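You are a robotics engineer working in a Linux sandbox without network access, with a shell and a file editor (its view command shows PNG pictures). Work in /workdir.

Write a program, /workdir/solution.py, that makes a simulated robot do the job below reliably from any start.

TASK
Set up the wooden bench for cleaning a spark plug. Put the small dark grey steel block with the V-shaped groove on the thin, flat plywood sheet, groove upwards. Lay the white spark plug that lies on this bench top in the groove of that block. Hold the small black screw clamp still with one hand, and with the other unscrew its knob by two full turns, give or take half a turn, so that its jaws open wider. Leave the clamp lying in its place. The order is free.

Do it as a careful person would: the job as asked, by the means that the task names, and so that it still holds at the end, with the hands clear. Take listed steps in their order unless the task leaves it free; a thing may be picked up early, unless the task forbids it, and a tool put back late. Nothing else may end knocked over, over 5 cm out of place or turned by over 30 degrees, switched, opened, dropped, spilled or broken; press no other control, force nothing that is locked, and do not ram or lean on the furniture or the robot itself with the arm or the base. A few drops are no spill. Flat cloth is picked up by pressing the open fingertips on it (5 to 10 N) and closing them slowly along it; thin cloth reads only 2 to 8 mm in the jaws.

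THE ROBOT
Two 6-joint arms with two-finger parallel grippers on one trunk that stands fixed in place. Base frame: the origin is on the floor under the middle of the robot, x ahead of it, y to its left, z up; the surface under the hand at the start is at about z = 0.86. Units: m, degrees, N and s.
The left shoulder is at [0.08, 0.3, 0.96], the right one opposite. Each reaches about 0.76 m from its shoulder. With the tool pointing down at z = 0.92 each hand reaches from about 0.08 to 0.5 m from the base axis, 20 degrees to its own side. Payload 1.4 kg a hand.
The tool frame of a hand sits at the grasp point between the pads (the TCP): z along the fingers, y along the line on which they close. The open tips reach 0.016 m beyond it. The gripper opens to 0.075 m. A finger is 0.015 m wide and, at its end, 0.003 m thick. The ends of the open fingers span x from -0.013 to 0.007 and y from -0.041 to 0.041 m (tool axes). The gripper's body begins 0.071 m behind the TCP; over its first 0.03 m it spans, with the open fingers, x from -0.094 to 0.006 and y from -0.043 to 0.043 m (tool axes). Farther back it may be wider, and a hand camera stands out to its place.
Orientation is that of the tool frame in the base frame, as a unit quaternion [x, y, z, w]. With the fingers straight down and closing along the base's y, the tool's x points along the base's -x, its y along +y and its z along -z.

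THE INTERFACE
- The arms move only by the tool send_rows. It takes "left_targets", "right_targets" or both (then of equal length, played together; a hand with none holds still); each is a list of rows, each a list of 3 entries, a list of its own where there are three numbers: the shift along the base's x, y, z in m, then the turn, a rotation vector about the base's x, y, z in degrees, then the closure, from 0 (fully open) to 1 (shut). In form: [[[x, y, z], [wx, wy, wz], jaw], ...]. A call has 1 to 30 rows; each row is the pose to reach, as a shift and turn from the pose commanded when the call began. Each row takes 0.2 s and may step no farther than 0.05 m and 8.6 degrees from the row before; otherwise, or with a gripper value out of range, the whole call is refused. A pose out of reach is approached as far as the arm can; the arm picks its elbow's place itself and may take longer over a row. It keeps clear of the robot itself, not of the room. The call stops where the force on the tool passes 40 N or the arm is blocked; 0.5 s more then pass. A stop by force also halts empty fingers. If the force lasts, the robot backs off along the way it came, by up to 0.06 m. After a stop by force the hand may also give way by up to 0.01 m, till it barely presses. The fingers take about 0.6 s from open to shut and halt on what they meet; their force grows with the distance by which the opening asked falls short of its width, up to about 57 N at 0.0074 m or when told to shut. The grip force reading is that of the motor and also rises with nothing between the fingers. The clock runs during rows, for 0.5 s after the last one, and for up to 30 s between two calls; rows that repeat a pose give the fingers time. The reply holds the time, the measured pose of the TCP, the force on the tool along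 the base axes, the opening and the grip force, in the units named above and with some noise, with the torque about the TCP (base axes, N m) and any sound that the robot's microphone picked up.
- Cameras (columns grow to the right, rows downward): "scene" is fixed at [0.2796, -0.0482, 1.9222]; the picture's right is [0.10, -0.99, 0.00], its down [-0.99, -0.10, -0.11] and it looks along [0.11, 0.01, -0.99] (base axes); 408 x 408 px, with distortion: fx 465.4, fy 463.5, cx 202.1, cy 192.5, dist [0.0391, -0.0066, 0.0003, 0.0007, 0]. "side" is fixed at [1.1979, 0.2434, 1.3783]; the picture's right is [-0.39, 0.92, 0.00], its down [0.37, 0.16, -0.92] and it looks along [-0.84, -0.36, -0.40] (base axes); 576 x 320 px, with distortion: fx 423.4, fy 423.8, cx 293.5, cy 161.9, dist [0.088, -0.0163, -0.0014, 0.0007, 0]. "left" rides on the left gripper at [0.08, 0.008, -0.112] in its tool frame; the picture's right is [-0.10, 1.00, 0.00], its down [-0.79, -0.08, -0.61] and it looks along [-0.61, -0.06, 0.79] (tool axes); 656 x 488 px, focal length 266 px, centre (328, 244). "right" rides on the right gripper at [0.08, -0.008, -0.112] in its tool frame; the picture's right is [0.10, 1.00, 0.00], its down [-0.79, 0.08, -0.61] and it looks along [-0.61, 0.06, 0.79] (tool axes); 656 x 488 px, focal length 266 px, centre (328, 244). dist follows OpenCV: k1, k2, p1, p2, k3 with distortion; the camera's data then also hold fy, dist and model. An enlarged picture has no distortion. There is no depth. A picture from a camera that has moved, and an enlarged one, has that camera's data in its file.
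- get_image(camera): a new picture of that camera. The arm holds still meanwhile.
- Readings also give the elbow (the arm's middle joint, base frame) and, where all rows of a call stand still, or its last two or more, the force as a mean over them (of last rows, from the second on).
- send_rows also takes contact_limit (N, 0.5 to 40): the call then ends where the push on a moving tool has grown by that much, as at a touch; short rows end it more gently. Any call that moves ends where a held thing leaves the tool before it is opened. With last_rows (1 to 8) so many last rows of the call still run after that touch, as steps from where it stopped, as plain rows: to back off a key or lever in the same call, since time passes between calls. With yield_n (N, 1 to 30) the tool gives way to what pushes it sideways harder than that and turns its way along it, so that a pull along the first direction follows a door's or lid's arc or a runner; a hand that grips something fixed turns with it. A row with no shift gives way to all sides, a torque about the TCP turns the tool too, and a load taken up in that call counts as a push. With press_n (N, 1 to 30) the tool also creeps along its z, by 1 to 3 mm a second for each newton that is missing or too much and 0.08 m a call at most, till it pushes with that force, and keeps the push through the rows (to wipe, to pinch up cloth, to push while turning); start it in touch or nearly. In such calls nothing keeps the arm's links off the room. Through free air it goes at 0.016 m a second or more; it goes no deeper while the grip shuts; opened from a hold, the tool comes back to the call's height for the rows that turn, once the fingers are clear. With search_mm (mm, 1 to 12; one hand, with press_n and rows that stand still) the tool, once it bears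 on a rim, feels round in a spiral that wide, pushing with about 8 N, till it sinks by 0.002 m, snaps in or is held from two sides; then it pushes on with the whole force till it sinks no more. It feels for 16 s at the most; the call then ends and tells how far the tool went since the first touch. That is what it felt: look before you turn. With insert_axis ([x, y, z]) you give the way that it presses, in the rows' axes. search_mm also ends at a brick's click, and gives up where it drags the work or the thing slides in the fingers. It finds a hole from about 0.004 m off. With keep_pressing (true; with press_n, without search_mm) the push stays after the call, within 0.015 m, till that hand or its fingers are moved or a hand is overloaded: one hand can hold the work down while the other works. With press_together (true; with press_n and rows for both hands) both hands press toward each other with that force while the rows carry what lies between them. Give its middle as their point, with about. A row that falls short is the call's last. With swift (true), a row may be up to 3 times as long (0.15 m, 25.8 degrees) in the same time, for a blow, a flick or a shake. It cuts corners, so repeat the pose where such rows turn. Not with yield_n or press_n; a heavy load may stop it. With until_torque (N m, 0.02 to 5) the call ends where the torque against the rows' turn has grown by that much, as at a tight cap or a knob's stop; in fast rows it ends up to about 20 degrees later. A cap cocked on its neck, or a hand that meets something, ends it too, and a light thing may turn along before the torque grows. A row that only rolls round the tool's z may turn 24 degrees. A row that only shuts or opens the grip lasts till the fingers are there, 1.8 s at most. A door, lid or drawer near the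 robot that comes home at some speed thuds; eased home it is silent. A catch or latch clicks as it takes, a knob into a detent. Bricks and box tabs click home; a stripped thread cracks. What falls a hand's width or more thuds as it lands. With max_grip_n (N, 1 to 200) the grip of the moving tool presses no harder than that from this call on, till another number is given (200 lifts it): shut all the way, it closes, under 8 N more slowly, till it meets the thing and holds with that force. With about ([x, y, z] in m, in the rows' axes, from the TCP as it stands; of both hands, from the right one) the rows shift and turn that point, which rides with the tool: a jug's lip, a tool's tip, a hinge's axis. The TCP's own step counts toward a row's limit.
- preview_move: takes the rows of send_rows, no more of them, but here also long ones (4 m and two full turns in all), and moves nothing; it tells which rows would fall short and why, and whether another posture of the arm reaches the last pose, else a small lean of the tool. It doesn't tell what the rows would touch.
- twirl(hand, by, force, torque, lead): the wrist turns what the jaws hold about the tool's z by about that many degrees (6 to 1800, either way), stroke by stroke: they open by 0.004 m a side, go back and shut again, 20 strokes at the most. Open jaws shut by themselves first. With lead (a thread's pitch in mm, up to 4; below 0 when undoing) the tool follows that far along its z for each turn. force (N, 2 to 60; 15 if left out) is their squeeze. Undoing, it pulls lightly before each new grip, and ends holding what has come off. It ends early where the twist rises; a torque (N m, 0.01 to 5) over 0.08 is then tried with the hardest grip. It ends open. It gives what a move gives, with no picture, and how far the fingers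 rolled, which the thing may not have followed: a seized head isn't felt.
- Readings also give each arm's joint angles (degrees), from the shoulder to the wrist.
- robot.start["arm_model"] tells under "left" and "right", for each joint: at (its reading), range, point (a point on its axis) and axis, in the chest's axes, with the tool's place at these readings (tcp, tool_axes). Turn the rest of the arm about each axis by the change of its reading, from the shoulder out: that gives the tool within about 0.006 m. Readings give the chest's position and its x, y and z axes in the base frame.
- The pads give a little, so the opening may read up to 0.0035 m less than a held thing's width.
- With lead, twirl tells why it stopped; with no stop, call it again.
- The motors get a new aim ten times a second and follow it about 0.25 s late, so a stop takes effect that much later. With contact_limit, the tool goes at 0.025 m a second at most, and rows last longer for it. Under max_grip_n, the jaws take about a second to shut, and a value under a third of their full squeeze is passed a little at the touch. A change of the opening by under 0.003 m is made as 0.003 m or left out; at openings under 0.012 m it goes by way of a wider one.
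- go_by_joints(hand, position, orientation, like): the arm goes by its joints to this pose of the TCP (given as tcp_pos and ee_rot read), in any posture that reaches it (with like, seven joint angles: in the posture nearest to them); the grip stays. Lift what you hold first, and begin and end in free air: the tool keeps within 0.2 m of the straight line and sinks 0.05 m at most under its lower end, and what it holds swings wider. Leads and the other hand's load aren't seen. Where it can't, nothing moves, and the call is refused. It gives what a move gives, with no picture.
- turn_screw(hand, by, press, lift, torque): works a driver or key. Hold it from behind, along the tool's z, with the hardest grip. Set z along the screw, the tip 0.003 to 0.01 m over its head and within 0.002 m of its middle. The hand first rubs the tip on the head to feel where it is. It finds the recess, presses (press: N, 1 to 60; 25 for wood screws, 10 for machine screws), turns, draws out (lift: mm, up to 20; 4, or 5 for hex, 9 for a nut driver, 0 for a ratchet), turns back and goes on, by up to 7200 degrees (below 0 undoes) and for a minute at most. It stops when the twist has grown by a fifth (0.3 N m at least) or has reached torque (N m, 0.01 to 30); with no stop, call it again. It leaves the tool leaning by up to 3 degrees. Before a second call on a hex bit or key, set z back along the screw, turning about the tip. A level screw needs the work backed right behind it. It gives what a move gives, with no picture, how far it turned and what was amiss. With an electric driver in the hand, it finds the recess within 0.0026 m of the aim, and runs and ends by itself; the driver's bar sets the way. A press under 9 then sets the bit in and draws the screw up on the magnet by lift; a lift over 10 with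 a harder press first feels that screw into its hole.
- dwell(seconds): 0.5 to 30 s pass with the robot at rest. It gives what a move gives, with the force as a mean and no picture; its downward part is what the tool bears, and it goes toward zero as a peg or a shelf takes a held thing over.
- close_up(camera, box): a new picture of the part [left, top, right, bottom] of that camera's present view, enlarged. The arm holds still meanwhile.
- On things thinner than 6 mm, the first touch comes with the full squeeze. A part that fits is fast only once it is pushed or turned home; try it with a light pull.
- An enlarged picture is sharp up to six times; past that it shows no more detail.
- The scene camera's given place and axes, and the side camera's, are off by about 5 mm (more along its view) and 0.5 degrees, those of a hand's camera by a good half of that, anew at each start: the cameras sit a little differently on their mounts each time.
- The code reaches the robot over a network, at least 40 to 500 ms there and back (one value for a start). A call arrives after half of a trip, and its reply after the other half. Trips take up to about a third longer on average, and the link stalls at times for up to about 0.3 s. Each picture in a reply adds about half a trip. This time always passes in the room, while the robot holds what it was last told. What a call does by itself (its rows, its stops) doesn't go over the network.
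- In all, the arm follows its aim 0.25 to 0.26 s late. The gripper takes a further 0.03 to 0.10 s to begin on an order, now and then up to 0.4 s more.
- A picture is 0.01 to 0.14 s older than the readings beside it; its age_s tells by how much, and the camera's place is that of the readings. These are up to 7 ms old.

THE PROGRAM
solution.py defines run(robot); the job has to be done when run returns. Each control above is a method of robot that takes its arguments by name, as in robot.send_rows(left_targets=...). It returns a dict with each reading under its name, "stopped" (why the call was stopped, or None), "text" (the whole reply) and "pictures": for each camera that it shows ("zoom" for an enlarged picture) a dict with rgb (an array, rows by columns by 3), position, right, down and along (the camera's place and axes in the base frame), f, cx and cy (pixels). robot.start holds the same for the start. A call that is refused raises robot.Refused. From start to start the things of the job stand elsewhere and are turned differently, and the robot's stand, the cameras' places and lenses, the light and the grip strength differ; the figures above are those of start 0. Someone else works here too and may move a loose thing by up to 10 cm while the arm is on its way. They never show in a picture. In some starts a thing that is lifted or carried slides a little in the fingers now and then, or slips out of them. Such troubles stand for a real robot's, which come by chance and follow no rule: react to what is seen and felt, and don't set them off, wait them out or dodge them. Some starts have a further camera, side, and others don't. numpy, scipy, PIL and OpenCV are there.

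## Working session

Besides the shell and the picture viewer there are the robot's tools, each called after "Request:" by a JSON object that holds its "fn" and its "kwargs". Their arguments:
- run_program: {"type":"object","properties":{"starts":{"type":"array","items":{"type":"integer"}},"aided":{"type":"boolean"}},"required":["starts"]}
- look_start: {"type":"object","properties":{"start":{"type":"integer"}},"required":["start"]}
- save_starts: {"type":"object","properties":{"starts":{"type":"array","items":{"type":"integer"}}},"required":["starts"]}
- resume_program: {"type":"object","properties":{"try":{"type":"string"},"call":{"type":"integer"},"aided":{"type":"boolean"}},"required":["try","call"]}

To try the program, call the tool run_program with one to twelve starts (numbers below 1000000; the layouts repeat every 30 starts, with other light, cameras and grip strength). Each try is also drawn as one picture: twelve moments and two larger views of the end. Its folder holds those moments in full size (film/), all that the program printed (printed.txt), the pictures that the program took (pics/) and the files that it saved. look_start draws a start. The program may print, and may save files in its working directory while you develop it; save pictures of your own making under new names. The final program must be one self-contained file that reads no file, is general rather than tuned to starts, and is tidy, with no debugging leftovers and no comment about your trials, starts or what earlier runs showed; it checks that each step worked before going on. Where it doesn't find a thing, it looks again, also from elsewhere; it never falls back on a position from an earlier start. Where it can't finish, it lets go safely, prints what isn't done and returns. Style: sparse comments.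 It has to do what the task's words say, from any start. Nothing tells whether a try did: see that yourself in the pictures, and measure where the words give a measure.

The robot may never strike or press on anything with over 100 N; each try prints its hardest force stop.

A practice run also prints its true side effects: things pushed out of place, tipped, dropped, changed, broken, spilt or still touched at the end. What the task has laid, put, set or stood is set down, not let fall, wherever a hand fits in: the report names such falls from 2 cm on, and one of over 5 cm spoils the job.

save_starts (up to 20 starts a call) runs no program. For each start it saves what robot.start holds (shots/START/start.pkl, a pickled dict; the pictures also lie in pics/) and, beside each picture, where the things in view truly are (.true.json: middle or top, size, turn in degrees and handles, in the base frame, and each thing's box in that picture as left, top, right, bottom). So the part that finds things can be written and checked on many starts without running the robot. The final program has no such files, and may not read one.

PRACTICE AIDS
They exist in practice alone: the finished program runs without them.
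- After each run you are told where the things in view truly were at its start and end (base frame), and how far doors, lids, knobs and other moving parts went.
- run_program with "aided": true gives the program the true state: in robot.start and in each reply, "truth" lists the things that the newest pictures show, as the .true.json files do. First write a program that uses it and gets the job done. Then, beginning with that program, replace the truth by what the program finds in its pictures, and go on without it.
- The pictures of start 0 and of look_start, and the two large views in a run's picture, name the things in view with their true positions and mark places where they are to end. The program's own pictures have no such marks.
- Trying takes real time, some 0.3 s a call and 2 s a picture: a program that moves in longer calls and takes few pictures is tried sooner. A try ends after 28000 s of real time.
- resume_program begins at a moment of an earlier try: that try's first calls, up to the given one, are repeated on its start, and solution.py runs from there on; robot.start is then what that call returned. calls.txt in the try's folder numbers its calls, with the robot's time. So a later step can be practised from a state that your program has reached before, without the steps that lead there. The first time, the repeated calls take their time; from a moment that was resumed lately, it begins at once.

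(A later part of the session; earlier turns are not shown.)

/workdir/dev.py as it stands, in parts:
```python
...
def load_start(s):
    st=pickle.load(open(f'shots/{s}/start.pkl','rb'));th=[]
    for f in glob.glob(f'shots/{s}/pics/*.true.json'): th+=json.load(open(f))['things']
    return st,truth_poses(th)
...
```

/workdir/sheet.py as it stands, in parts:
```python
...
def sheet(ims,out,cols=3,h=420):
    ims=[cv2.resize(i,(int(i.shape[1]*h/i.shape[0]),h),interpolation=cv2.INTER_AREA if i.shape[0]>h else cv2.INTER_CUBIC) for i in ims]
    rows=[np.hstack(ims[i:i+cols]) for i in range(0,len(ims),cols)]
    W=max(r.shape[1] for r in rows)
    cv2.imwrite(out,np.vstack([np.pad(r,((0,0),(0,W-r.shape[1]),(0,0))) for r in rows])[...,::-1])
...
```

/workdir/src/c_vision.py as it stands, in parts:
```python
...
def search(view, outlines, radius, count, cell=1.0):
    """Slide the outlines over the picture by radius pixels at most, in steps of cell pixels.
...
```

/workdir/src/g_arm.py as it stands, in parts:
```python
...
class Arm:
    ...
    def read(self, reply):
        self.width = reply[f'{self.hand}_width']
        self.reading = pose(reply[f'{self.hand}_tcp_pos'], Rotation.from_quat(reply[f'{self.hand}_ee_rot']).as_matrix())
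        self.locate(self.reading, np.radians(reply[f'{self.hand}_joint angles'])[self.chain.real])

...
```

```bash
cd /workdir && head -50 runs/017_start33/log.txt | cut -c1-220; ls runs/017_start33 | head; ls runs/017_start33/pics | head -30
```

```text
[1 t0] fit#1 left:left score 0.53 [0.53] [1.] step [ 2.4 -1.9 -0.4] [ 0.1  0.  -0. ] at (396.5,303.0,885.1 h179.5 t179.4) 0.1s
[3 t6] fit#2 right:right score 0.56 [0.56] [1.] step [-2.3  1.4 -4.1] [ 0.  -0.   0.1] at (396.2,-300.1,889.2 h-179.6 t179.5) 0.1s
[5 t11]   cand clamp 0.44(602.0,138.0,944.0 h0.0 t0.0) 0.25(618.0,136.0,944.0 h-8.0 t0.0) 0.23(796.0,-126.0,944.0 h-4.0 t0.0)
[6 t11] fit#3 scene:clamp score 0.75 [0.75] [1.] step [2.5 0.5 6.5] [-0.1 -0.   0.3] at (599.2,142.7,939.6 h-0.2 t0.2) 0.3s
[6 t11] find clamp scene True (599.5,143.7,944.0 h-0.1 t0.0) 1.5s
[7 t11]   cand stand 0.29(599.5,158.7,860.0 h176.0 t0.0) 0.24(596.5,134.7,860.0 h156.0 t0.0) 0.22(548.5,194.7,860.0 h108.0 t0.0)
[8 t11] fit#4 scene:stand score 0.55 [0.55] [0.93] step [-0.8  0.8 -1.2] [ 0.  -3.1 -2.4] at (600.3,157.2,860.1 h179.9 t0.0) 0.1s
[9 t11] fit#5 scene:stand score 0.25 [0.25] [0.84] step [-0.3  1.5 -2. ] [-0.  -0.5 -0.4] at (598.5,133.2,860.0 h156.6 t0.0) 0.1s
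[9 t11] find stand scene True (600.8,157.8,860.0 h179.8 t0.0) 0.5s
[10 t11]   cand sheet 0.59(573.5,-180.0,860.0 h88.5 t0.0) 0.34(573.5,-148.5,860.0 h88.5 t0.0) 0.30(612.0,-222.0,860.0 h178.5 t0.0)
[11 t11]   cand sheet 0.24(402.0,153.5,860.0 h0.0 t0.0) 0.24(363.5,122.0,860.0 h91.5 t0.0) 0.23(398.5,69.5,860.0 h66.0 t0.0)
[12 t11] fit#6 scene:sheet score 0.75 [0.75] [1.] step [-0.8  0.5  0.1] [-0.2  0.5  0.1] at (573.3,-180.8,859.6 h88.0 t0.3) 0.2s
[12 t11] find sheet scene True (572.2,-181.3,860.0 h88.0 t0.1) 0.7s
[13 t11]   cand block 0.24(389.0,-172.5,860.0 h82.5 t0.0) 0.19(389.0,-113.5,860.0 h82.5 t0.0) 0.13(377.0,-91.0,860.0 h157.5 t0.0)
[14 t11]   cand block 0.21(377.0,-92.5,860.0 h150.0 t0.0) 0.16(348.5,-97.0,860.0 h60.0 t0.0) 0.20(472.0,173.0,860.0 h52.5 t0.0)
[15 t11]   cand block 0.22(472.0,228.5,860.0 h142.5 t0.0) 0.05(600.5,239.0,860.0 h30.0 t0.0) 0.04(623.0,230.0,860.0 h120.0 t0.0)
[16 t11] fit#7 scene:block score 0.40 [0.4] [1.] step [ 0.  -0.3  1. ] [ 0.  -5.4 -4.2] at (388.2,-172.0,859.6 h89.4 t0.1) 0.1s
[17 t11] fit#8 scene:block score 0.23 [0.27] [0.81] step [-63.4  23.9 -30.2] [-0.1  2.8  2.3] at (471.9,154.3,859.4 h138.9 t0.1) 0.1s
[18 t11] fit#9 scene:block score 0.41 [0.41] [1.] step [ 0.8 -0.1 -0.1] [-0.  -4.4 -3.3] at (377.5,-91.8,860.1 h155.5 t0.1) 0.1s
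[19 t11] fit#10 scene:block score 0.33 [0.33] [1.] step [-2.  -0.3  0.2] [-0.   0.9  0.7] at (374.1,-184.5,860.1 h163.8 t0.0) 0.1s
[19 t11] find block scene False  2.5s
[20 t11]   cand block 0.37(633.5,-246.0,860.0 h60.0 t0.0) 0.23(623.0,-261.5,860.0 h60.0 t0.0) 0.19(405.5,-358.0,860.0 h37.5 t0.0)
[21 t11]   cand block 0.20(467.5,168.5,860.0 h120.0 t0.0) 0.21(396.5,99.0,860.0 h120.0 t0.0) 0.21(482.5,177.5,860.0 h120.0 t0.0)
[22 t11]   cand block 0.21(386.0,246.5,860.0 h82.5 t0.0) 0.17(372.5,257.0,860.0 h22.5 t0.0) 0.15(384.5,195.5,860.0 h82.5 t0.0)
[23 t11] fit#11 side:block score 0.39 [0.39] [1.] step [0.  6.8 4.2] [-0.4  5.5  0.9] at (631.4,-247.7,858.5 h54.4 t0.5) 0.1s
[23 t11] find block side True (632.6,-250.3,866.0 h54.5 t0.1) 2.0s
[24 t11]   cand plug 0.10(563.5,-351.0,869.0 h-90.0 t0.0) 0.15(542.5,-349.5,869.0 h-82.5 t0.0) 0.10(424.5,-168.5,869.0 h105.0 t0.0)
[25 t11]   cand plug 0.06(512.5,40.5,869.0 h165.0 t0.0) 0.05(532.0,37.5,869.0 h165.0 t0.0) 0.09(471.0,59.5,869.0 h-30.0 t0.0)
[26 t11]   cand plug 0.45(454.5,318.0,869.0 h165.0 t0.0) 0.26(459.0,250.5,869.0 h-15.0 t0.0) 0.08(661.0,235.5,869.0 h-22.5 t0.0)
[27 t11] fit#12 scene:plug score 0.60 [0.6] [1.] step [ 0.   0.9 -1.3] [-0.  -1.6 -1.2] at (455.9,317.2,869.1 h167.0 t0.0) 0.2s
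[27 t11] find plug scene True (456.0,317.5,869.0 h167.0 t0.0) 2.2s
[28 t11] fit#13 scene:clamp score 0.75 [0.75] [1.] step [ 0.2 -0.   0.6] [ 0.  -0.1  0. ] at (599.2,144.2,943.6 h-0.2 t0.2) 0.4s
[29 t11] fit#14 scene:stand score 0.55 [0.55] [0.93] step [-0.  -0.2  0.1] [ 0.1 -0.1 -0.1] at (599.9,157.7,860.1 h179.8 t0.1) 0.2s
[30 t11] fit#15 scene:clamp+screw score 0.70 [0.75 0.63] [1.   0.81] step [ 0.  -0.   0.2] [ 0.  0. -0.] at (599.4,144.2,943.8 h-0.2 t0.1) 0.4s
[30 t11] MEASURE counted 0.00 seen 0.00
[32 t30] fit#16 left:clamp+screw+stand score 0.61 [0.6  0.56 0.69] [0.94 0.96 0.58] step [-1.7  7.3  3.3] [-1.9  1.7 -1.2] at (603.3,140.6,950.2 h1.6 t2.2) 0.7s
[36 t44] fit#17 right:clamp+screw+stand score 0.64 [0.7  0.56 0.7 ] [0.95 1.   0.44] step [-2.8 -3.5  2.3] [ 0.8  2.4 -1. ] at (601.7,142.6,940.6 h2.3 t1.4) 0.7s
[38 t51] fit#18 right:clamp+screw+stand score 0.60 [0.55 0.65 0.63] [1.   0.63 0.78] step [ 1.4 -4.5 -2.3] [ 0.5 -0.3 -0.4] at (604.4,142.0,943.1 h-0.5 t0.4) 0.8s
[40 t55] fit#19 right:clamp+screw+stand score 0.61 [0.64 0.41 0.66] [1.   0.26 0.62] step [-0.7  0.3  2.6] [ 0.1  0.7 -0.2] at (598.5,145.5,944.5 h-0.2 t0.7) 0.5s
[42 t60] settle right 1 calls, before [-0.08  1.32 -0.45] left [ 0.31 -0.2  -0.63] [-0.12  0.05  0.05] sag [ 0.06  0.08 -0.28 -0.01 -0.01 -0.15]
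[43 t62] jaws right 0 (25,) -> 17.8 grip 22.2 F [-3.4, -3.0, 1.4] tool (574.1,102.2,943.4 h-20.2 t90.1)
[44 t62] fit#20 right:clamp+screw+stand score 0.64 [0.69 0.63 0.66] [0.69 0.08 0.58] step [-0.5 -0.1  1. ] [-0.   0.1  0. ] at (599.5,145.0,944.3 h-0.1 t0.1) 0.6s
[46 t68] fit#21 left:clamp+screw+stand score 0.60 [0.54 0.53 0.77] [0.72 0.89 0.53] step [ 1.   1.4 -0.4] [ 0.  -0.2 -0.6] at (599.0,145.3,945.2 h-0.4 t0.6) 0.5s
[48 t72] fit#22 left:clamp+screw+stand score 0.57 [0.68 0.46 0.63] [0.51 0.84 0.64] step [ 2.4 -0.6 -0.8] [0.2 0.1 0.5] at (599.1,147.7,943.3 h-0.3 t0.4) 0.5s
[52 t80] settle left 3 calls, before [ 1.81 -0.06  2.74] left [-0.21  0.43 -0.56] [-0.11  0.03  0.12] sag [-0.11 -0.1  -0.2  -0.13 -0.11 -0.17]
[55 t86] settle left 2 calls, before [-0.85 -0.11 -1.37] left [-0.76  0.58 -1.01] [ 0.01  0.19 -0.01] sag [-0.01 -0.   -0.2   0.01  0.02 -0.36]
[56 t87] jaws left 0 (12,) -> 15.9 grip 11.8 F [-0.5, 0.4, 0.1] tool (513.9,167.3,953.4 h146.3 t117.7)
[58 t92] jaws left 25 () -> 24.8 grip 0.1 F [2.4, -1.3, -0.5] tool (514.7,175.8,953.7 h-147.7 t117.4)
[61 t100] settle left 2 calls, before [-0.51  0.58 -1.51] left [-1.13 -0.3  -1.18] [ 0.23  0.31 -0.13] sag [-0.    0.05  0.   -0.19  0.15 -0.26]
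[62 t101] jaws left 0 (12,) -> 16.2 grip 13.0 F [-0.9, -0.3, 1.5] tool (514.0,167.7,952.0 h146.7 t117.5)
calls.txt
film
film.png
fit001.jpg
fit002.jpg
fit003.jpg
fit004.jpg
fit005.jpg
fit006.jpg
fit007.jpg
000_left.json
000_left.png
000_right.json
000_right.png
000_scene.json
000_scene.png
000_side.json
000_side.png
001_zoom.json
001_zoom.png
004_zoom.json
004_zoom.png
007_zoom.json
007_zoom.png
008_zoom.json
008_zoom.png
009_zoom.json
009_zoom.png
010_zoom.json
010_zoom.png
011_zoom.json
011_zoom.png
012_zoom.json
012_zoom.png
013_zoom.json
013_zoom.png
014_zoom.json
014_zoom.png
015_zoom.json
015_zoom.png
```

```bash
cd /workdir && python sheet.py a.png 3 400 runs/017_start33/pics/000_scene.png runs/017_start33/pics/014_zoom.png runs/017_start33/pics/015_zoom.png runs/017_start33/fit007.jpg runs/017_start33/fit008.jpg runs/017_start33/fit011.jpg; ls v | head -3; cat sheet.py
```

```text
a.png
b.png
loga.txt
import sys,cv2,numpy as np
def sheet(ims,out,cols=3,h=420):
    ims=[cv2.resize(i,(int(i.shape[1]*h/i.shape[0]),h),interpolation=cv2.INTER_AREA if i.shape[0]>h else cv2.INTER_CUBIC) for i in ims]
    rows=[np.hstack(ims[i:i+cols]) for i in range(0,len(ims),cols)]
    W=max(r.shape[1] for r in rows)
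    cv2.imwrite(out,np.vstack([np.pad(r,((0,0),(0,W-r.shape[1]),(0,0))) for r in rows])[...,::-1])
if __name__=='__main__':
    sheet([cv2.imread(f)[...,::-1] for f in sys.argv[4:]],sys.argv[1],int(sys.argv[2]),int(sys.argv[3]))
```

View /workdir/v/a.png

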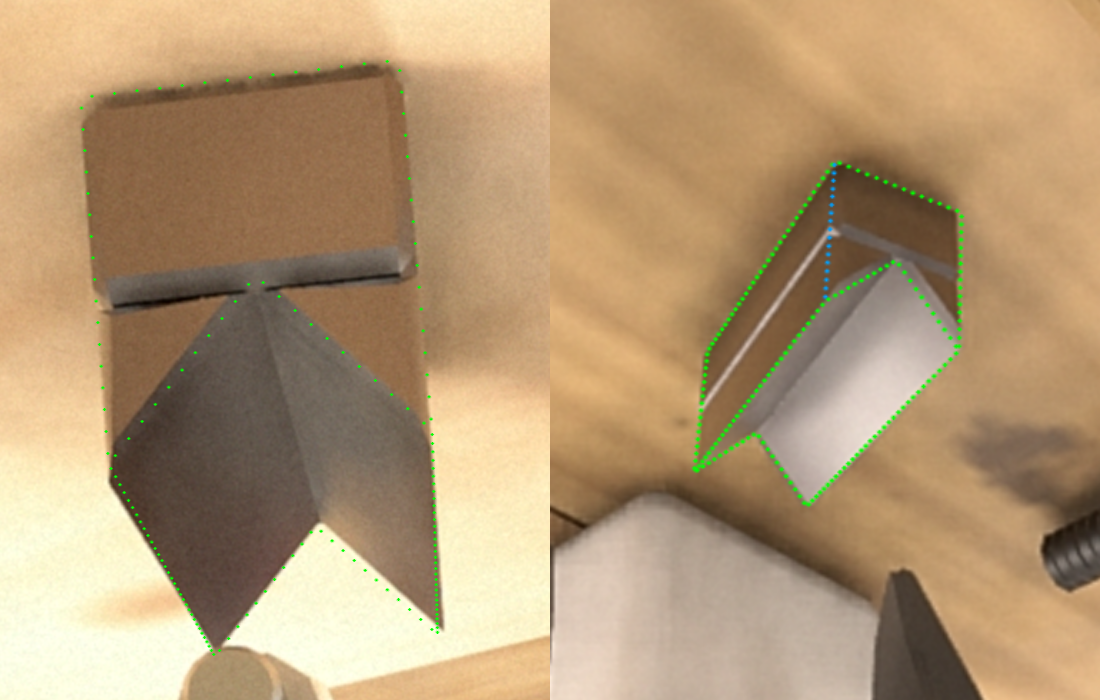

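View /workdir/a.png

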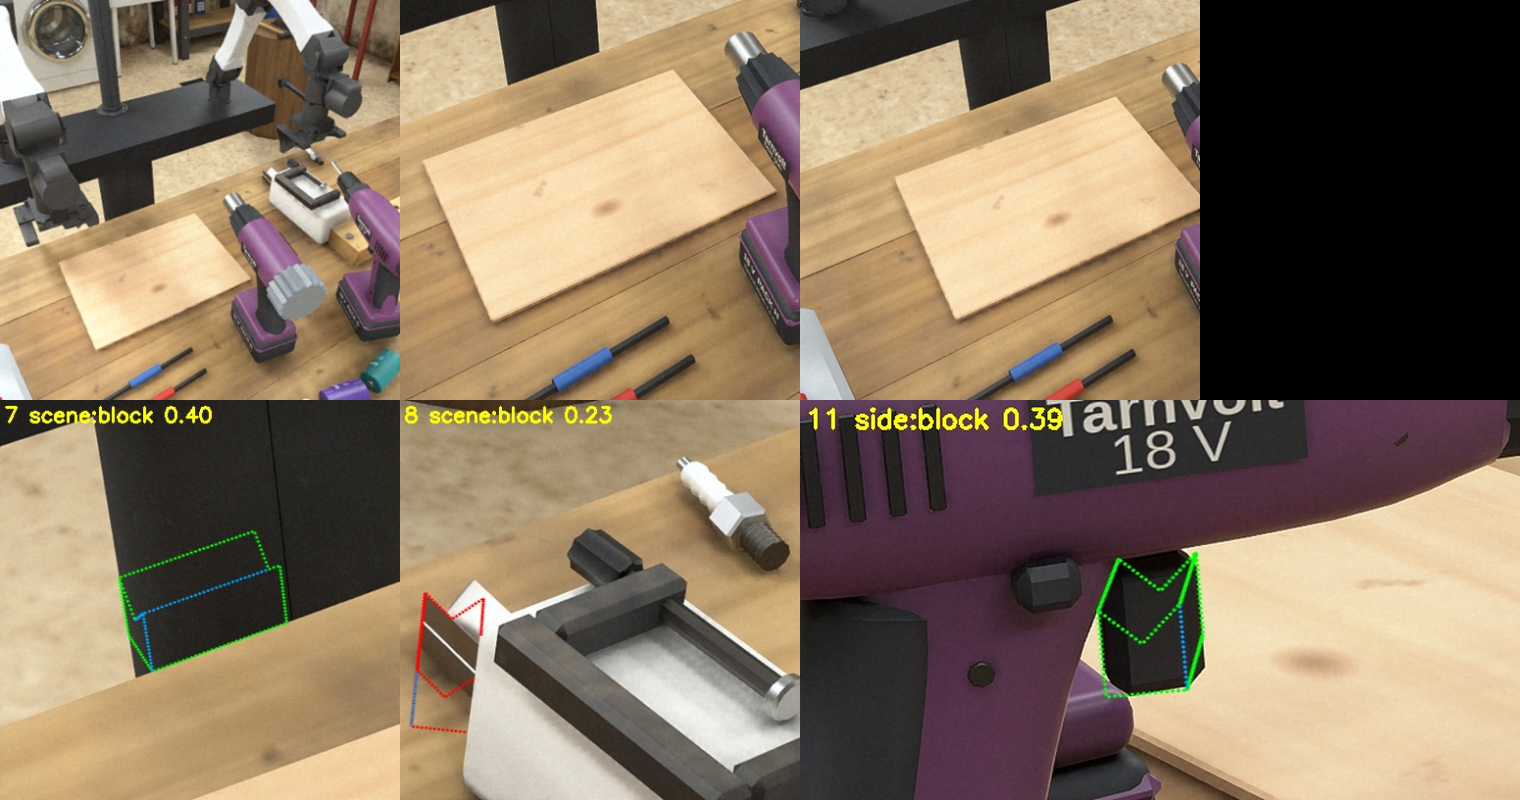

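```bash
cd /workdir && rm a.png; ls shots | tr '\n' ' '; cat > t16.py <<'E'
from dev import *
import os
for s in sorted(map(int,os.listdir('shots'))):
    st,P=load_start(s);p=st['pictures']
    f=lambda n: np.round(P[n][:2,3]*1000).astype(int) if n in P else None
    print(s,'scene',np.round(p['scene']['position'],2),int(p['scene']['f']),p['scene']['rgb'].shape[:2],'side',np.round(p['side']['position'],2) if 'side' in p else None,'B',f('block'),'P',f('plug'),'S',f('stand'),'sh',f('sheet'))
E
python t16.py; for d in runs/017*; do python - <<E
import json
for c in ('scene','side'):
    try: p=json.load(open('$d/pics/000_%s.json'%c));print('$d',c,[round(x,2) for x in p['position']],end=' ')
    except Exception: pass
print()
E
done; ls runs/017_start38 | grep -v fit; cat runs/017_start38/printed.txt | tail
```

```text
0 1 10 11 12 13 14 15 16 17 18 19 2 20 21 22 23 24 25 26 27 28 29 3 30 31 32 33 34 35 36 37 38 39 4 5 6 7 8 9 0 scene [ 0.28 -0.05  1.92] 465 (408, 408) side [1.2  0.24 1.38] B [495 -11] P [429 158] S [550  59] sh [ 484 -235]
1 scene [0.27 0.13 1.91] 502 (408, 408) side [ 1.21 -0.35  1.38] B [419 125] P [468  42] S [600  59] sh [ 541 -220]
2 scene [ 0.39 -0.29  1.81] 483 (408, 408) side [0.85 0.72 1.25] B [526  50] P [614 277] S [650  59] sh [ 571 -149]
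3 scene [ 0.33 -0.26  1.87] 462 (408, 408) side [1.58 1.01 1.64] B [472 171] P [455 318] S [600 159] sh [ 575 -180]
4 scene [ 0.66 -0.17  1.79] 406 (408, 408) side [0.97 0.61 1.15] B [449 107] P [475 291] S [600 109] sh [527 -78]
5 scene [ 0.93 -0.46  1.72] 371 (408, 408) side [1.27 0.89 1.46] B [483 112] P [467 344] S [600 109] sh [ 532 -246]
6 scene [ 0.69 -0.02  1.93] 461 (408, 408) side [ 1.35 -0.3   1.23] B [475  20] P [544 302] S [650  59] sh [ 616 -222]
7 scene [0.13 0.01 1.87] 504 (408, 408) side [1.12 0.88 1.41] B [374  43] P [463 297] S [550  59] sh [ 468 -186]
8 scene [ 0.56 -0.44  2.18] 550 (408, 408) side [-0.14  0.63  1.32] B [563  41] P [552 346] S [600 159] sh [ 528 -169]
9 scene [ 0.56 -0.19  1.86] 420 (408, 408) side [0.84 0.68 1.28] B [445  17] P [446 167] S [600  59] sh [ 492 -195]
10 scene [0.37 0.11 1.93] 412 (408, 408) side [ 1.09 -0.63  1.38] B [436   4] P [439 261] S [600  59] sh [ 527 -320]
11 scene [0.58 0.19 1.86] 495 (408, 408) side [0.85 0.73 1.3 ] B [528  88] P [567 242] S [650  59] sh [ 608 -154]
12 scene [ 0.55 -0.33  1.89] 448 (408, 408) side [0.77 0.77 1.28] B [511  -9] P [549 106] S [650   9] sh [ 623 -271]
13 scene [ 0.17 -0.12  1.88] 486 (408, 408) side [ 0.77 -0.82  1.34] B [460   9] P [448  94] S [600  59] sh [ 534 -249]
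14 scene [ 0.46 -0.32  1.91] 430 (408, 408) side [0.9  0.67 1.35] B [430 -23] P [464  96] S [600 109] sh [ 569 -250]
15 scene [ 0.15 -0.01  1.92] 520 (408, 408) side [1.08 0.97 1.34] B [471   0] P [479  70] S [600   9] sh [ 571 -307]
16 scene [1.09 0.25 1.68] 378 (408, 408) side [0.82 0.75 1.4 ] B [517  97] P [488 308] S [650 109] sh [ 585 -227]
17 scene [0.63 0.21 1.86] 487 (408, 408) side [1.2  0.23 1.36] B [419  78] P [527 134] S [600  59] sh [ 560 -208]
18 scene [0.38 0.18 1.9 ] 488 (408, 408) side [1.09 0.53 1.19] B [435  74] P [477 200] S [600  59] sh [ 525 -252]
19 scene [ 0.39 -0.25  1.87] 487 (408, 408) side [0.99 0.66 1.26] B [425  54] P [523 271] S [600  59] sh [ 563 -180]
20 scene [0.49 0.08 1.95] 514 (408, 408) side [1.08 0.56 1.22] B [428 -24] P [477 122] S [600   9] sh [ 520 -305]
21 scene [ 0.36 -0.04  1.88] 492 (408, 408) side [ 0.66 -0.82  1.17] B [512  18] P [460 112] S [600 109] sh [ 505 -176]
22 scene [ 0.33 -0.11  1.89] 408 (408, 408) side [1.05 0.61 1.22] B [467  95] P [451 273] S [600  59] sh [ 546 -199]
23 scene [0.35 0.02 1.96] 454 (408, 408) side [0.05 0.75 1.2 ] B [543 -86] P [444  91] S [600  59] sh [ 537 -301]
24 scene [0.32 0.28 1.86] 573 (408, 408) side [1.17 0.33 1.37] B [417 146] P [540 224] S [600 109] sh [ 545 -191]
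25 scene [0.21 0.02 1.92] 440 (408, 408) side [ 1.25 -0.9   1.54] B [427 114] P [494 231] S [600  59] sh [ 539 -278]
26 scene [0.08 0.04 1.82] 543 (408, 408) side [0.89 0.6  1.35] B [419  52] P [515 215] S [550 109] sh [ 451 -160]
27 scene [0.57 0.34 2.23] 573 (408, 408) side [1.05 1.   1.47] B [421  27] P [437 347] S [600 109] sh [ 502 -243]
28 scene [ 0.24 -0.05  1.92] 503 (408, 408) side [ 0.75 -0.87  1.23] B [421  22] P [468 141] S [600  59] sh [ 526 -240]
29 scene [0.72 0.09 1.85] 458 (408, 408) side [0.9  0.65 1.22] B [455  60] P [496 129] S [600   9] sh [ 482 -318]
30 scene [ 0.23 -0.14  1.91] 455 (408, 408) side [1.53 0.38 1.42] B [495 -11] P [429 158] S [550  59] sh [ 484 -235]
31 scene [ 0.29 -0.07  1.93] 493 (408, 408) side [ 0.77 -0.86  1.25] B [419 125] P [468  42] S [600  59] sh [ 541 -220]
32 scene [0.64 0.12 1.84] 459 (408, 408) side [ 0.63 -0.77  1.32] B [526  50] P [614 277] S [650  59] sh [ 571 -149]
33 scene [ 1.09 -0.4   1.48] 463 (408, 408) side [1.09 0.59 1.18] B [472 171] P [455 318] S [600 159] sh [ 575 -180]
34 scene [ 0.26 -0.2   1.79] 449 (408, 408) side [1.01 0.51 1.31] B [449 107] P [475 291] S [600 109] sh [527 -78]
35 scene [0.71 0.56 1.73] 419 (408, 408) side [1.36 0.77 1.53] B [483 112] P [467 344] S [600 109] sh [ 532 -246]
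36 scene [ 0.24 -0.03  1.91] 441 (408, 408) side [1.06 1.06 1.34] B [475  20] P [544 302] S [650  59] sh [ 616 -222]
37 scene [0.12 0.01 1.87] 510 (408, 408) side [1.16 0.12 1.36] B [374  43] P [463 297] S [550  59] sh [ 468 -186]
38 scene [0.72 0.1  1.88] 412 (408, 408) side [1.46 0.62 1.44] B [563  41] P [552 346] S [600 159] sh [ 528 -169]
39 scene [ 0.71 -0.19  1.83] 448 (408, 408) side [0.86 0.68 1.24] B [445  17] P [446 167] S [600  59] sh [ 492 -195]
runs/017_start31 scene [0.29, -0.07, 1.93] runs/017_start31 side [0.77, -0.86, 1.25] 
runs/017_start33 scene [1.09, -0.4, 1.48] runs/017_start33 side [1.09, 0.59, 1.18] 
runs/017_start34 scene [0.26, -0.2, 1.79] runs/017_start34 side [1.01, 0.51, 1.31] 
runs/017_start35 scene [0.71, 0.56, 1.73] runs/017_start35 side [1.36, 0.77, 1.53] 
runs/017_start37 scene [0.12, 0.01, 1.87] runs/017_start37 side [1.16, 0.12, 1.36] 
runs/017_start38 scene [0.72, 0.1, 1.88] runs/017_start38 side [1.46, 0.62, 1.44] 
runs/017_start40 scene [0.71, -0.26, 1.89] runs/017_start40 side [0.95, 0.59, 1.36] 
runs/017_start41 scene [0.36, 0.19, 1.85] runs/017_start41 side [0.87, 0.72, 1.29] 
calls.txt
film
film.png
log.txt
pics
printed.txt
replies.txt
solution.py
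Trouble: the block is not where it was.
The bench is set up.
```

```bash
cd /workdir && for d in runs/016* runs/017*; do echo $d; grep -E "fit#.* (scene|side):(block|plug) " $d/log.txt | sed -E 's/.*(scene|side):(\w+) score (\S+).*/\1:\2 \3/' | sed 's/scene:/c/;s/side:/s/;s/block /B/;s/plug /P/' | tr '\n' ' ' | cut -c1-300; echo; grep -E "fit#.* (left|right):(block|plug) " $d/log.txt | sed -E 's/.*(left|right):(\w+) score (\S+).*/\2 \3/' | sed 's/block /B/;s/plug /P/' | tr '\n' ' '| cut -c1-300; echo; done
```

```text
runs/016_start0
cB0.46 cP0.51 cB0.06 cB0.52 cP0.51 cB0.58 cP0.51 cB0.58 cP0.51 cB0.65 cP0.62 

B0.52 B0.57 B0.56 B0.63 B0.56 B0.56 P0.53 P0.53 P0.57 P0.62 B0.55 P0.54 B0.49 

runs/016_start13
cB0.56 cP0.54 cB0.57 cP0.54 cB0.51 cP0.54 cB0.52 cP0.55 cB0.44 cP0.59 

B0.48 B0.60 B0.53 B0.54 B0.49 P0.61 P0.55 P0.53 P0.67 B0.59 

runs/016_start6
cB0.50 cP0.52 cB0.51 cP0.52 cB0.62 cP0.51 cB0.62 cP0.52 cB0.62 cP0.52 cB0.51 cP0.57 

B0.52 B0.53 B0.48 B0.58 B0.56 B0.57 P0.55 P0.55 P0.56 P0.66 B0.52 P0.60 P0.56 P0.63 P0.45 B0.47 P0.16 B0.51 

runs/017_start31
cB0.47 cP0.57 cB0.48 cP0.58 cB0.54 cP0.57 cB0.54 cP0.58 cB0.54 cP0.46 cB0.53 cP0.48 cB0.53 cP0.47 

B0.48 B0.53 B0.52 B0.42 B0.37 B0.56 P0.58 P0.60 P0.62 P0.36 B0.55 

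runs/017_start33
cB0.40 cB0.23 cB0.41 cB0.33 sB0.39 cP0.60 cB0.01 cB0.40 cB0.42 cB0.09 cB0.33 sB0.38 cP0.61 cB0.02 cB0.40 cB0.42 cB0.42 cB0.07 sB0.39 sB0.58 cP0.60 cB0.02 cB0.40 cB0.42 cB0.08 cB0.33 sB0.38 sB0.55 cP0.61 cB0.02 cB0.41 cB0.42 cB0.33 cB0.42 sB0.38 sB0.39 sB0.54 cP0.60 cB0.02 cB0.41 cB0.42 cB0.04 cB0.42

B0.06 B0.08 B0.08 B0.09 B0.09 B0.14 B0.15 B0.08 B0.08 B0.13 

runs/017_start34
cB0.52 cP0.53 cB0.52 cP0.53 cB0.59 cP0.53 cB0.58 cP0.53 cB0.51 cP0.62 cB0.50 cP0.60 cB0.50 cP0.60 

B0.45 B0.51 B0.52 B0.61 B0.63 B0.51 P0.50 P0.54 P0.51 P0.69 B0.64 

runs/017_start35
cB0.44 cB0.19 cB0.20 cP0.52 cB0.44 cP0.52 cB0.43 cP0.52 cB0.55 cP0.52 cB0.56 cP0.52 cB0.56 cP0.52 cB0.56 cP0.59 cB0.51 cP0.58 cB0.51 cP0.58 cB0.51 cP0.58 

B0.47 B0.41 B0.43 B0.47 B0.72 B0.59 B0.55 B0.53 B0.57 B0.61 P0.53 P0.53 P0.52 P0.66 B0.61 P0.59 P0.55 P0.47 P0.42 B0.60 

runs/017_start37
cB0.50 cP0.52 cB0.52 cP0.52 cB0.61 cP0.52 cB0.59 cP0.52 cB0.50 cP0.60 cB0.57 cP0.60 cB0.57 cP0.60 

B0.49 B0.58 B0.53 B0.63 B0.61 B0.63 P0.52 P0.50 P0.50 P0.68 B0.52 

runs/017_start38
cB0.50 cP0.57 cB0.50 cP0.58 cB0.10 cB0.51 cP0.58 cB0.63 cP0.58 cB0.63 cP0.58 cB0.52 cP0.42 cP0.43 cB0.56 cP0.43 cB0.56 cP0.43 

B0.02 B0.55 B0.62 B0.63 B0.40 B0.51 P0.60 P0.49 P0.48 P0.70 B0.51 P0.73 B0.50 P0.75 B0.49 

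runs/017_start40
cB0.56 cP0.59 cB0.56 cP0.58 cB0.59 cP0.58 cB0.59 cP0.58 cB0.59 cP0.57 cB0.56 cP0.53 cB0.60 cP0.53 cB0.60 cP0.53 

B0.62 B0.55 B0.54 B0.70 P0.60 P0.59 P0.57 P0.68 B0.54 P0.62 P0.57 P0.52 P0.69 B0.52 

runs/017_start41
cB0.47 cP0.54 cB0.46 cP0.53 cB0.51 cP0.52 cB0.57 cP0.53 cB0.54 cP0.53 cB0.55 cP0.55 cB0.51 cP0.66 cB0.54 cP0.65 cB0.54 cP0.65 

B0.41 B0.44 B0.40 B0.43 B0.43 B0.37 B0.41 B0.53 P0.57 P0.57 P0.61 B0.52 P0.56 P0.56 P0.63 P0.55 B0.56 
```

```bash
cd /workdir && cat > t17.py <<'E'
import sys,glob,re,numpy as np
for d in sorted(sum([glob.glob(f'runs/{a}*') for a in sys.argv[1:]],[])):
    L=open(d+'/log.txt').read().splitlines()
    def last(pat):
        l=[l for l in L if re.search(pat,l)]
        return l[-1] if l else None
    def pos(l):
        m=re.findall(r'\(([-\d.]+),([-\d.]+),([-\d.]+) h([-\d.]+) t([-\d.]+)\)',l);return np.array(m,float)
    if not last('SET DOWN plug'): continue
    b=pos(last(r'fit#\d+ \w+:block score 0.[4-9]'))[0];p=pos(last(r'fit#\d+ \w+:plug score 0.[4-9]'))[0]
    h=np.radians(p[3]);dd=p[:2]-b[:2]
    pl=pos(last('PLAN plug'))
    print(d,'hex along %.1f across %.1f dz %.1f askew %.1f'%(dd@[np.cos(h),np.sin(h)],dd@[-np.sin(h),np.cos(h)],p[2]-b[2],(p[3]-b[3]+90)%180-90),'drop h%.0f lean %.0f plug h%.0f t%.0f'%(pl[1][3],180-pl[1][4],pl[2][3],pl[2][4]),re.sub(r'.*in hand','',last('SET DOWN plug')))
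E
python t17.py 016 017; grep -n "PLAN plug" runs/017_start38/log.txt; tail -32 runs/017_start38/log.txt | cut -c1-200
```

```text
runs/016_start0 hex along -4.4 across -0.3 dz 28.7 askew -0.2 drop h116 lean 45 plug h117 t1  [ 2.03 -0.39 -1.57] [ 0.62 -1.48  0.24] width 0.02
runs/016_start13 hex along -8.3 across -1.3 dz 28.7 askew 0.4 drop h-156 lean 30 plug h-156 t0  [ 0.18  0.01 -0.37] [-0.09 -0.38  0.1 ] width 0.02
runs/016_start6 hex along -9.1 across -1.2 dz 28.7 askew 0.2 drop h154 lean 45 plug h154 t16  [-3.41 -0.11 -3.48] [-0.05  6.94 -0.13] width 0.019
runs/017_start31 hex along -1.6 across -0.3 dz 28.7 askew 0.3 drop h-174 lean 15 plug h6 t15  [0.45 0.2  0.19] [0.5  2.75 0.77] width 0.0176
runs/017_start34 hex along -4.6 across 1.3 dz 28.6 askew 0.3 drop h149 lean 15 plug h150 t0  [-0.34 -0.11 -0.83] [-0.4  -0.05 -0.36] width 0.02
runs/017_start35 hex along -4.0 across 0.8 dz 28.8 askew 4.9 drop h-174 lean 14 plug h6 t1  [-0.    0.08 -1.48] [-0.81  2.81  0.13] width 0.0201
runs/017_start37 hex along -1.6 across 0.8 dz 28.4 askew -0.3 drop h-127 lean 15 plug h-127 t15  [-0.41 -0.23  0.62] [-0.06 -1.03 -0.05] width 0.0201
runs/017_start38 hex along 8.9 across 2.4 dz 28.5 askew -6.8 drop h144 lean 45 plug h-36 t0  [ 5.25 -0.2  -3.6 ] [1.29 4.14 0.74] width 0.0201
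runs/017_start40 hex along -3.4 across 1.5 dz 28.8 askew -6.6 drop h140 lean 15 plug h140 t0  [1.74 0.07 0.29] [-0.01 -0.   -0.06] width 0.02
runs/017_start41 hex along -11.0 across -1.3 dz 29.0 askew 0.4 drop h167 lean 45 plug h167 t0  [ 0.66 -0.05 -0.9 ] [0.12 0.18 0.03] width 0.0198
132:[201 t438] PLAN plug left cost 2.2 w0.018 pick (542.9,341.4,878.8 h-139.3 t134.7) drop (514.8,-100.8,904.4 h144.2 t135.1) goal (520.7,-105.2,894.5 h-36.1 t0.3) final True
135:[206 t455] PLAN plug left cost 2.2 w0.018 pick (540.6,341.4,878.6 h-139.0 t134.8) drop (514.5,-101.0,904.7 h144.4 t135.1) goal (520.4,-105.4,894.8 h-36.1 t0.5) final True
[206 t455] PLAN plug left cost 2.2 w0.018 pick (540.6,341.4,878.6 h-139.0 t134.8) drop (514.5,-101.0,904.7 h144.4 t135.1) goal (520.4,-105.4,894.8 h-36.1 t0.5) final True
[208 t459] fit#45 left:plug score 0.49 [0.49] [1.] step [-0.8  0.4 -0.4] [ 0.1 -0.3  0.1] at (546.5,345.5,869.0 h40.9 t0.3) 0.2s
[210 t462] fit#46 left:plug score 0.48 [0.48] [1.] step [ 1.5  0.  -1.5] [0.2 0.1 0.1] at (544.3,346.5,869.1 h41.2 t0.3) 0.2s
[212 t466] settle left 1 calls, before [ 1.66 -0.31  2.8 ] left [-0.73 -0.07 -0.24] [ 0.23 -0.05  0.17] sag [-0.07  0.06 -0.5   0.26 -0.07  0.07]
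[213 t468] jaws left 0 (30,) -> 20.1 grip 28.6 F [-1.4, 0.0, -0.4] tool (542.2,340.0,880.3 h-138.8 t135.1)
[217 t480] fit#47 left:plug score 0.70 [0.7] [0.74] step [-0.7 -0.5 -3.8] [ 4.  -1.3 -0.5] at (516.2,-101.7,918.2 h-36.5 t4.2) 0.2s
[218 t480] fit#48 left:block score 0.51 [0.51] [1.] step [0.6 1.9 0.6] [ 0.2  0.1 -0. ] at (525.2,-108.9,868.1 h144.1 t0.6) 0.2s
[220 t483] fit#49 left:plug score 0.73 [0.73] [0.63] step [-0.1  0.1 -1.4] [ 0.2 -0.4  0. ] at (519.8,-104.9,909.2 h-37.4 t1.5) 0.1s
[221 t483] fit#50 left:block score 0.50 [0.5] [0.95] step [0.6 2.1 0.3] [ 0.1  0.2 -0. ] at (524.9,-108.6,868.6 h144.2 t0.7) 0.2s
[223 t486] fit#51 left:plug score 0.75 [0.75] [0.63] step [-0.1  0.1 -0.9] [ 0.1 -0.2 -0. ] at (520.6,-106.1,913.2 h-37.4 t1.0) 0.1s
[224 t486] fit#52 left:block score 0.49 [0.49] [1.] step [0.2 0.4 0. ] [0.1 0.1 0. ] at (524.3,-108.6,867.1 h144.2 t0.7) 0.1s
[224 t486] SET DOWN plug (520.4,-105.6,895.2 h-35.9 t0.6) in hand [ 5.25 -0.2  -3.6 ] [1.29 4.14 0.74] width 0.0201
[227 t492] settle left 2 calls, before [-0.09  0.55 -6.47] left [ 0.87 -0.25  0.6 ] [-0.18 -0.18  0.01] sag [-0.01 -0.24 -0.36 -0.16  0.04 -0.07]
[229 t496] settle left 1 calls, before [-0.27 -0.61 -4.16] left [-1.02  1.84 -2.79] [0.32 0.52 0.07] sag [-0.01 -0.24 -0.36 -0.16  0.04 -0.07]
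[230 t498] jaws left 36 () -> 36.0 grip 0.1 F [-0.3, 0.4, 1.7] tool (520.9,-105.9,907.6 h144.7 t130.4)
[234 t509] fit#53 scene:block score 0.52 [0.52] [0.78] step [-0.   0.1  0.1] [-0.  -0.  -0.1] at (524.2,-108.7,866.6 h144.1 t0.6) 0.2s
[235 t509] fit#54 scene:plug score 0.42 [0.42] [1.] step [-10.2   9.2  -3.1] [0.1 2.  6.4] at (532.5,-112.9,895.2 h-42.7 t0.1) 0.3s
[236 t509]   cand plug 0.39(527.5,-117.5,869.0 h-45.0 t0.0) 0.20(512.5,-108.5,869.0 h-37.5 t0.0) 0.15(640.0,-110.0,869.0 h0.0 t0.0)
[237 t509]   cand plug 0.27(518.5,-111.0,869.0 h-45.0 t0.0) 0.14(625.0,-103.5,869.0 h-7.5 t0.0) 0.22(538.0,98.5,869.0 h-90.0 t0.0)
[238 t509]   cand plug 0.21(511.0,189.0,869.0 h15.0 t0.0) 0.18(533.5,211.5,869.0 h82.5 t0.0) 0.17(493.5,196.5,869.0 h90.0 t0.0)
[239 t509] fit#55 scene:plug score 0.43 [0.43] [1.] step [ 3.   5.5 -1.8] [ 0.  -0.8 -2.2] at (532.3,-113.1,895.1 h-42.7 t0.1) 0.3s
[239 t509] find plug scene True (532.2,-113.2,895.1 h-42.7 t0.0) 3.4s
[240 t509] fit#56 scene:clamp score 0.72 [0.72] [1.] step [-0.6 -0.2  0.1] [ 0.2  0.  -0. ] at (593.5,143.6,943.6 h-2.4 t1.5) 0.6s
[241 t509] fit#57 scene:stand score 0.79 [0.79] [0.77] step [-0.5 -0.4  0.2] [ 0.2 -0.  -0.1] at (593.5,158.4,860.1 h0.1 t0.3) 0.2s
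[242 t509] fit#58 scene:clamp+screw score 0.69 [0.72 0.65] [1. 1.] step [ 0.1 -0.   0. ] [ 0.4  0.3 -0.1] at (593.6,143.7,943.6 h-2.3 t2.0) 0.6s
[242 t509] MEASURE counted 5.65 seen 5.53
[243 t509] fit#59 scene:sheet score 0.80 [0.8] [1.] step [-0.  -0.   0.1] [-0.  0. -0.] at (523.2,-171.1,859.9 h104.4 t0.3) 0.3s
[244 t509] fit#60 scene:block score 0.56 [0.56] [0.86] step [0.  0.  0.1] [-0.  0.  0.] at (524.2,-108.8,866.6 h144.1 t0.5) 0.2s
[245 t509] fit#61 scene:plug score 0.43 [0.43] [1.] step [0. 0. 0.] [ 0.1 -0.  -0. ] at (532.3,-113.1,895.1 h-42.7 t0.1) 0.2s
[246 t509] fit#62 scene:block score 0.56 [0.56] [0.86] step [-0.   0.   0.1] [-0. -0.  0.] at (524.2,-108.8,866.6 h144.1 t0.5) 0.2s
[247 t509] fit#63 scene:plug score 0.43 [0.43] [1.] step [-0.  0.  0.] [ 0.1 -0.   0. ] at (532.4,-113.1,895.1 h-42.7 t0.2) 0.3s
[247 t509] cpu 43.022795912
```

```bash
cd /workdir && d=runs/017_start38; python sheet.py v/a.png 3 400 $d/fit046.jpg $d/fit047.jpg $d/fit048.jpg $d/fit051.jpg $d/fit052.jpg $d/fit063.jpg
```

```text
(no output)
```

View /workdir/v/a.png

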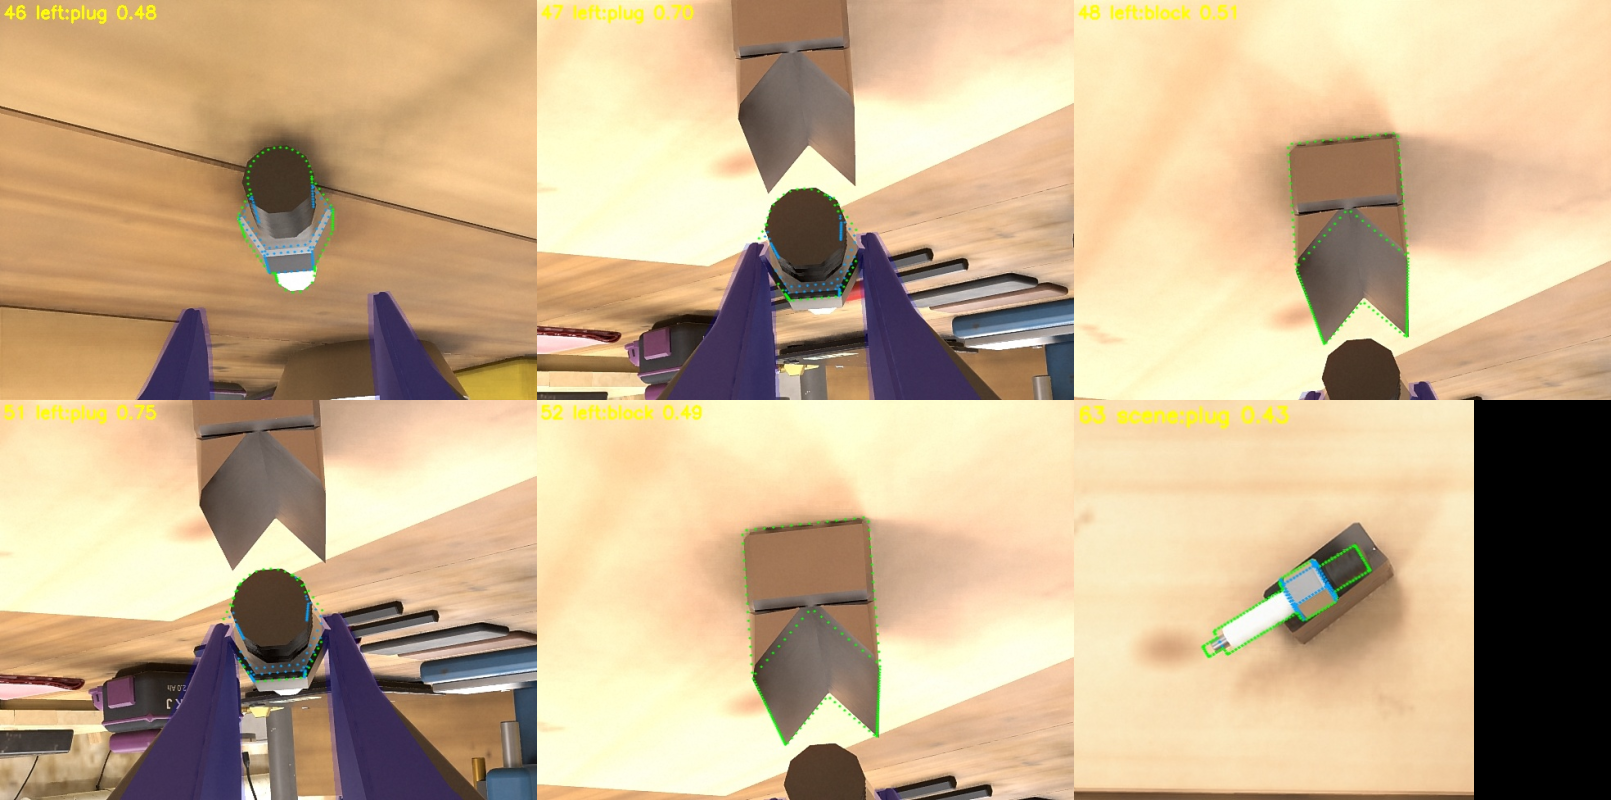

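```bash
cd /workdir && python - <<'E'
import cv2,numpy as np,re
from sheet import sheet
ims=[]
for d,k in (('017_start34','plug'),('017_start40','plug'),('017_start38','plug')):
    n=[int(m[1]) for m in re.finditer(r'fit#(\d+) (?:left|right):plug',open(f'runs/{d}/log.txt').read())]
    for j in (n[1],n[3]):
        im=cv2.imread(f'runs/{d}/fit{j:03d}.jpg')[...,::-1];ims.append(im[40:460,130:530])
sheet(ims,'v/a.png',3,520)
E
```

```text
(no output)
```

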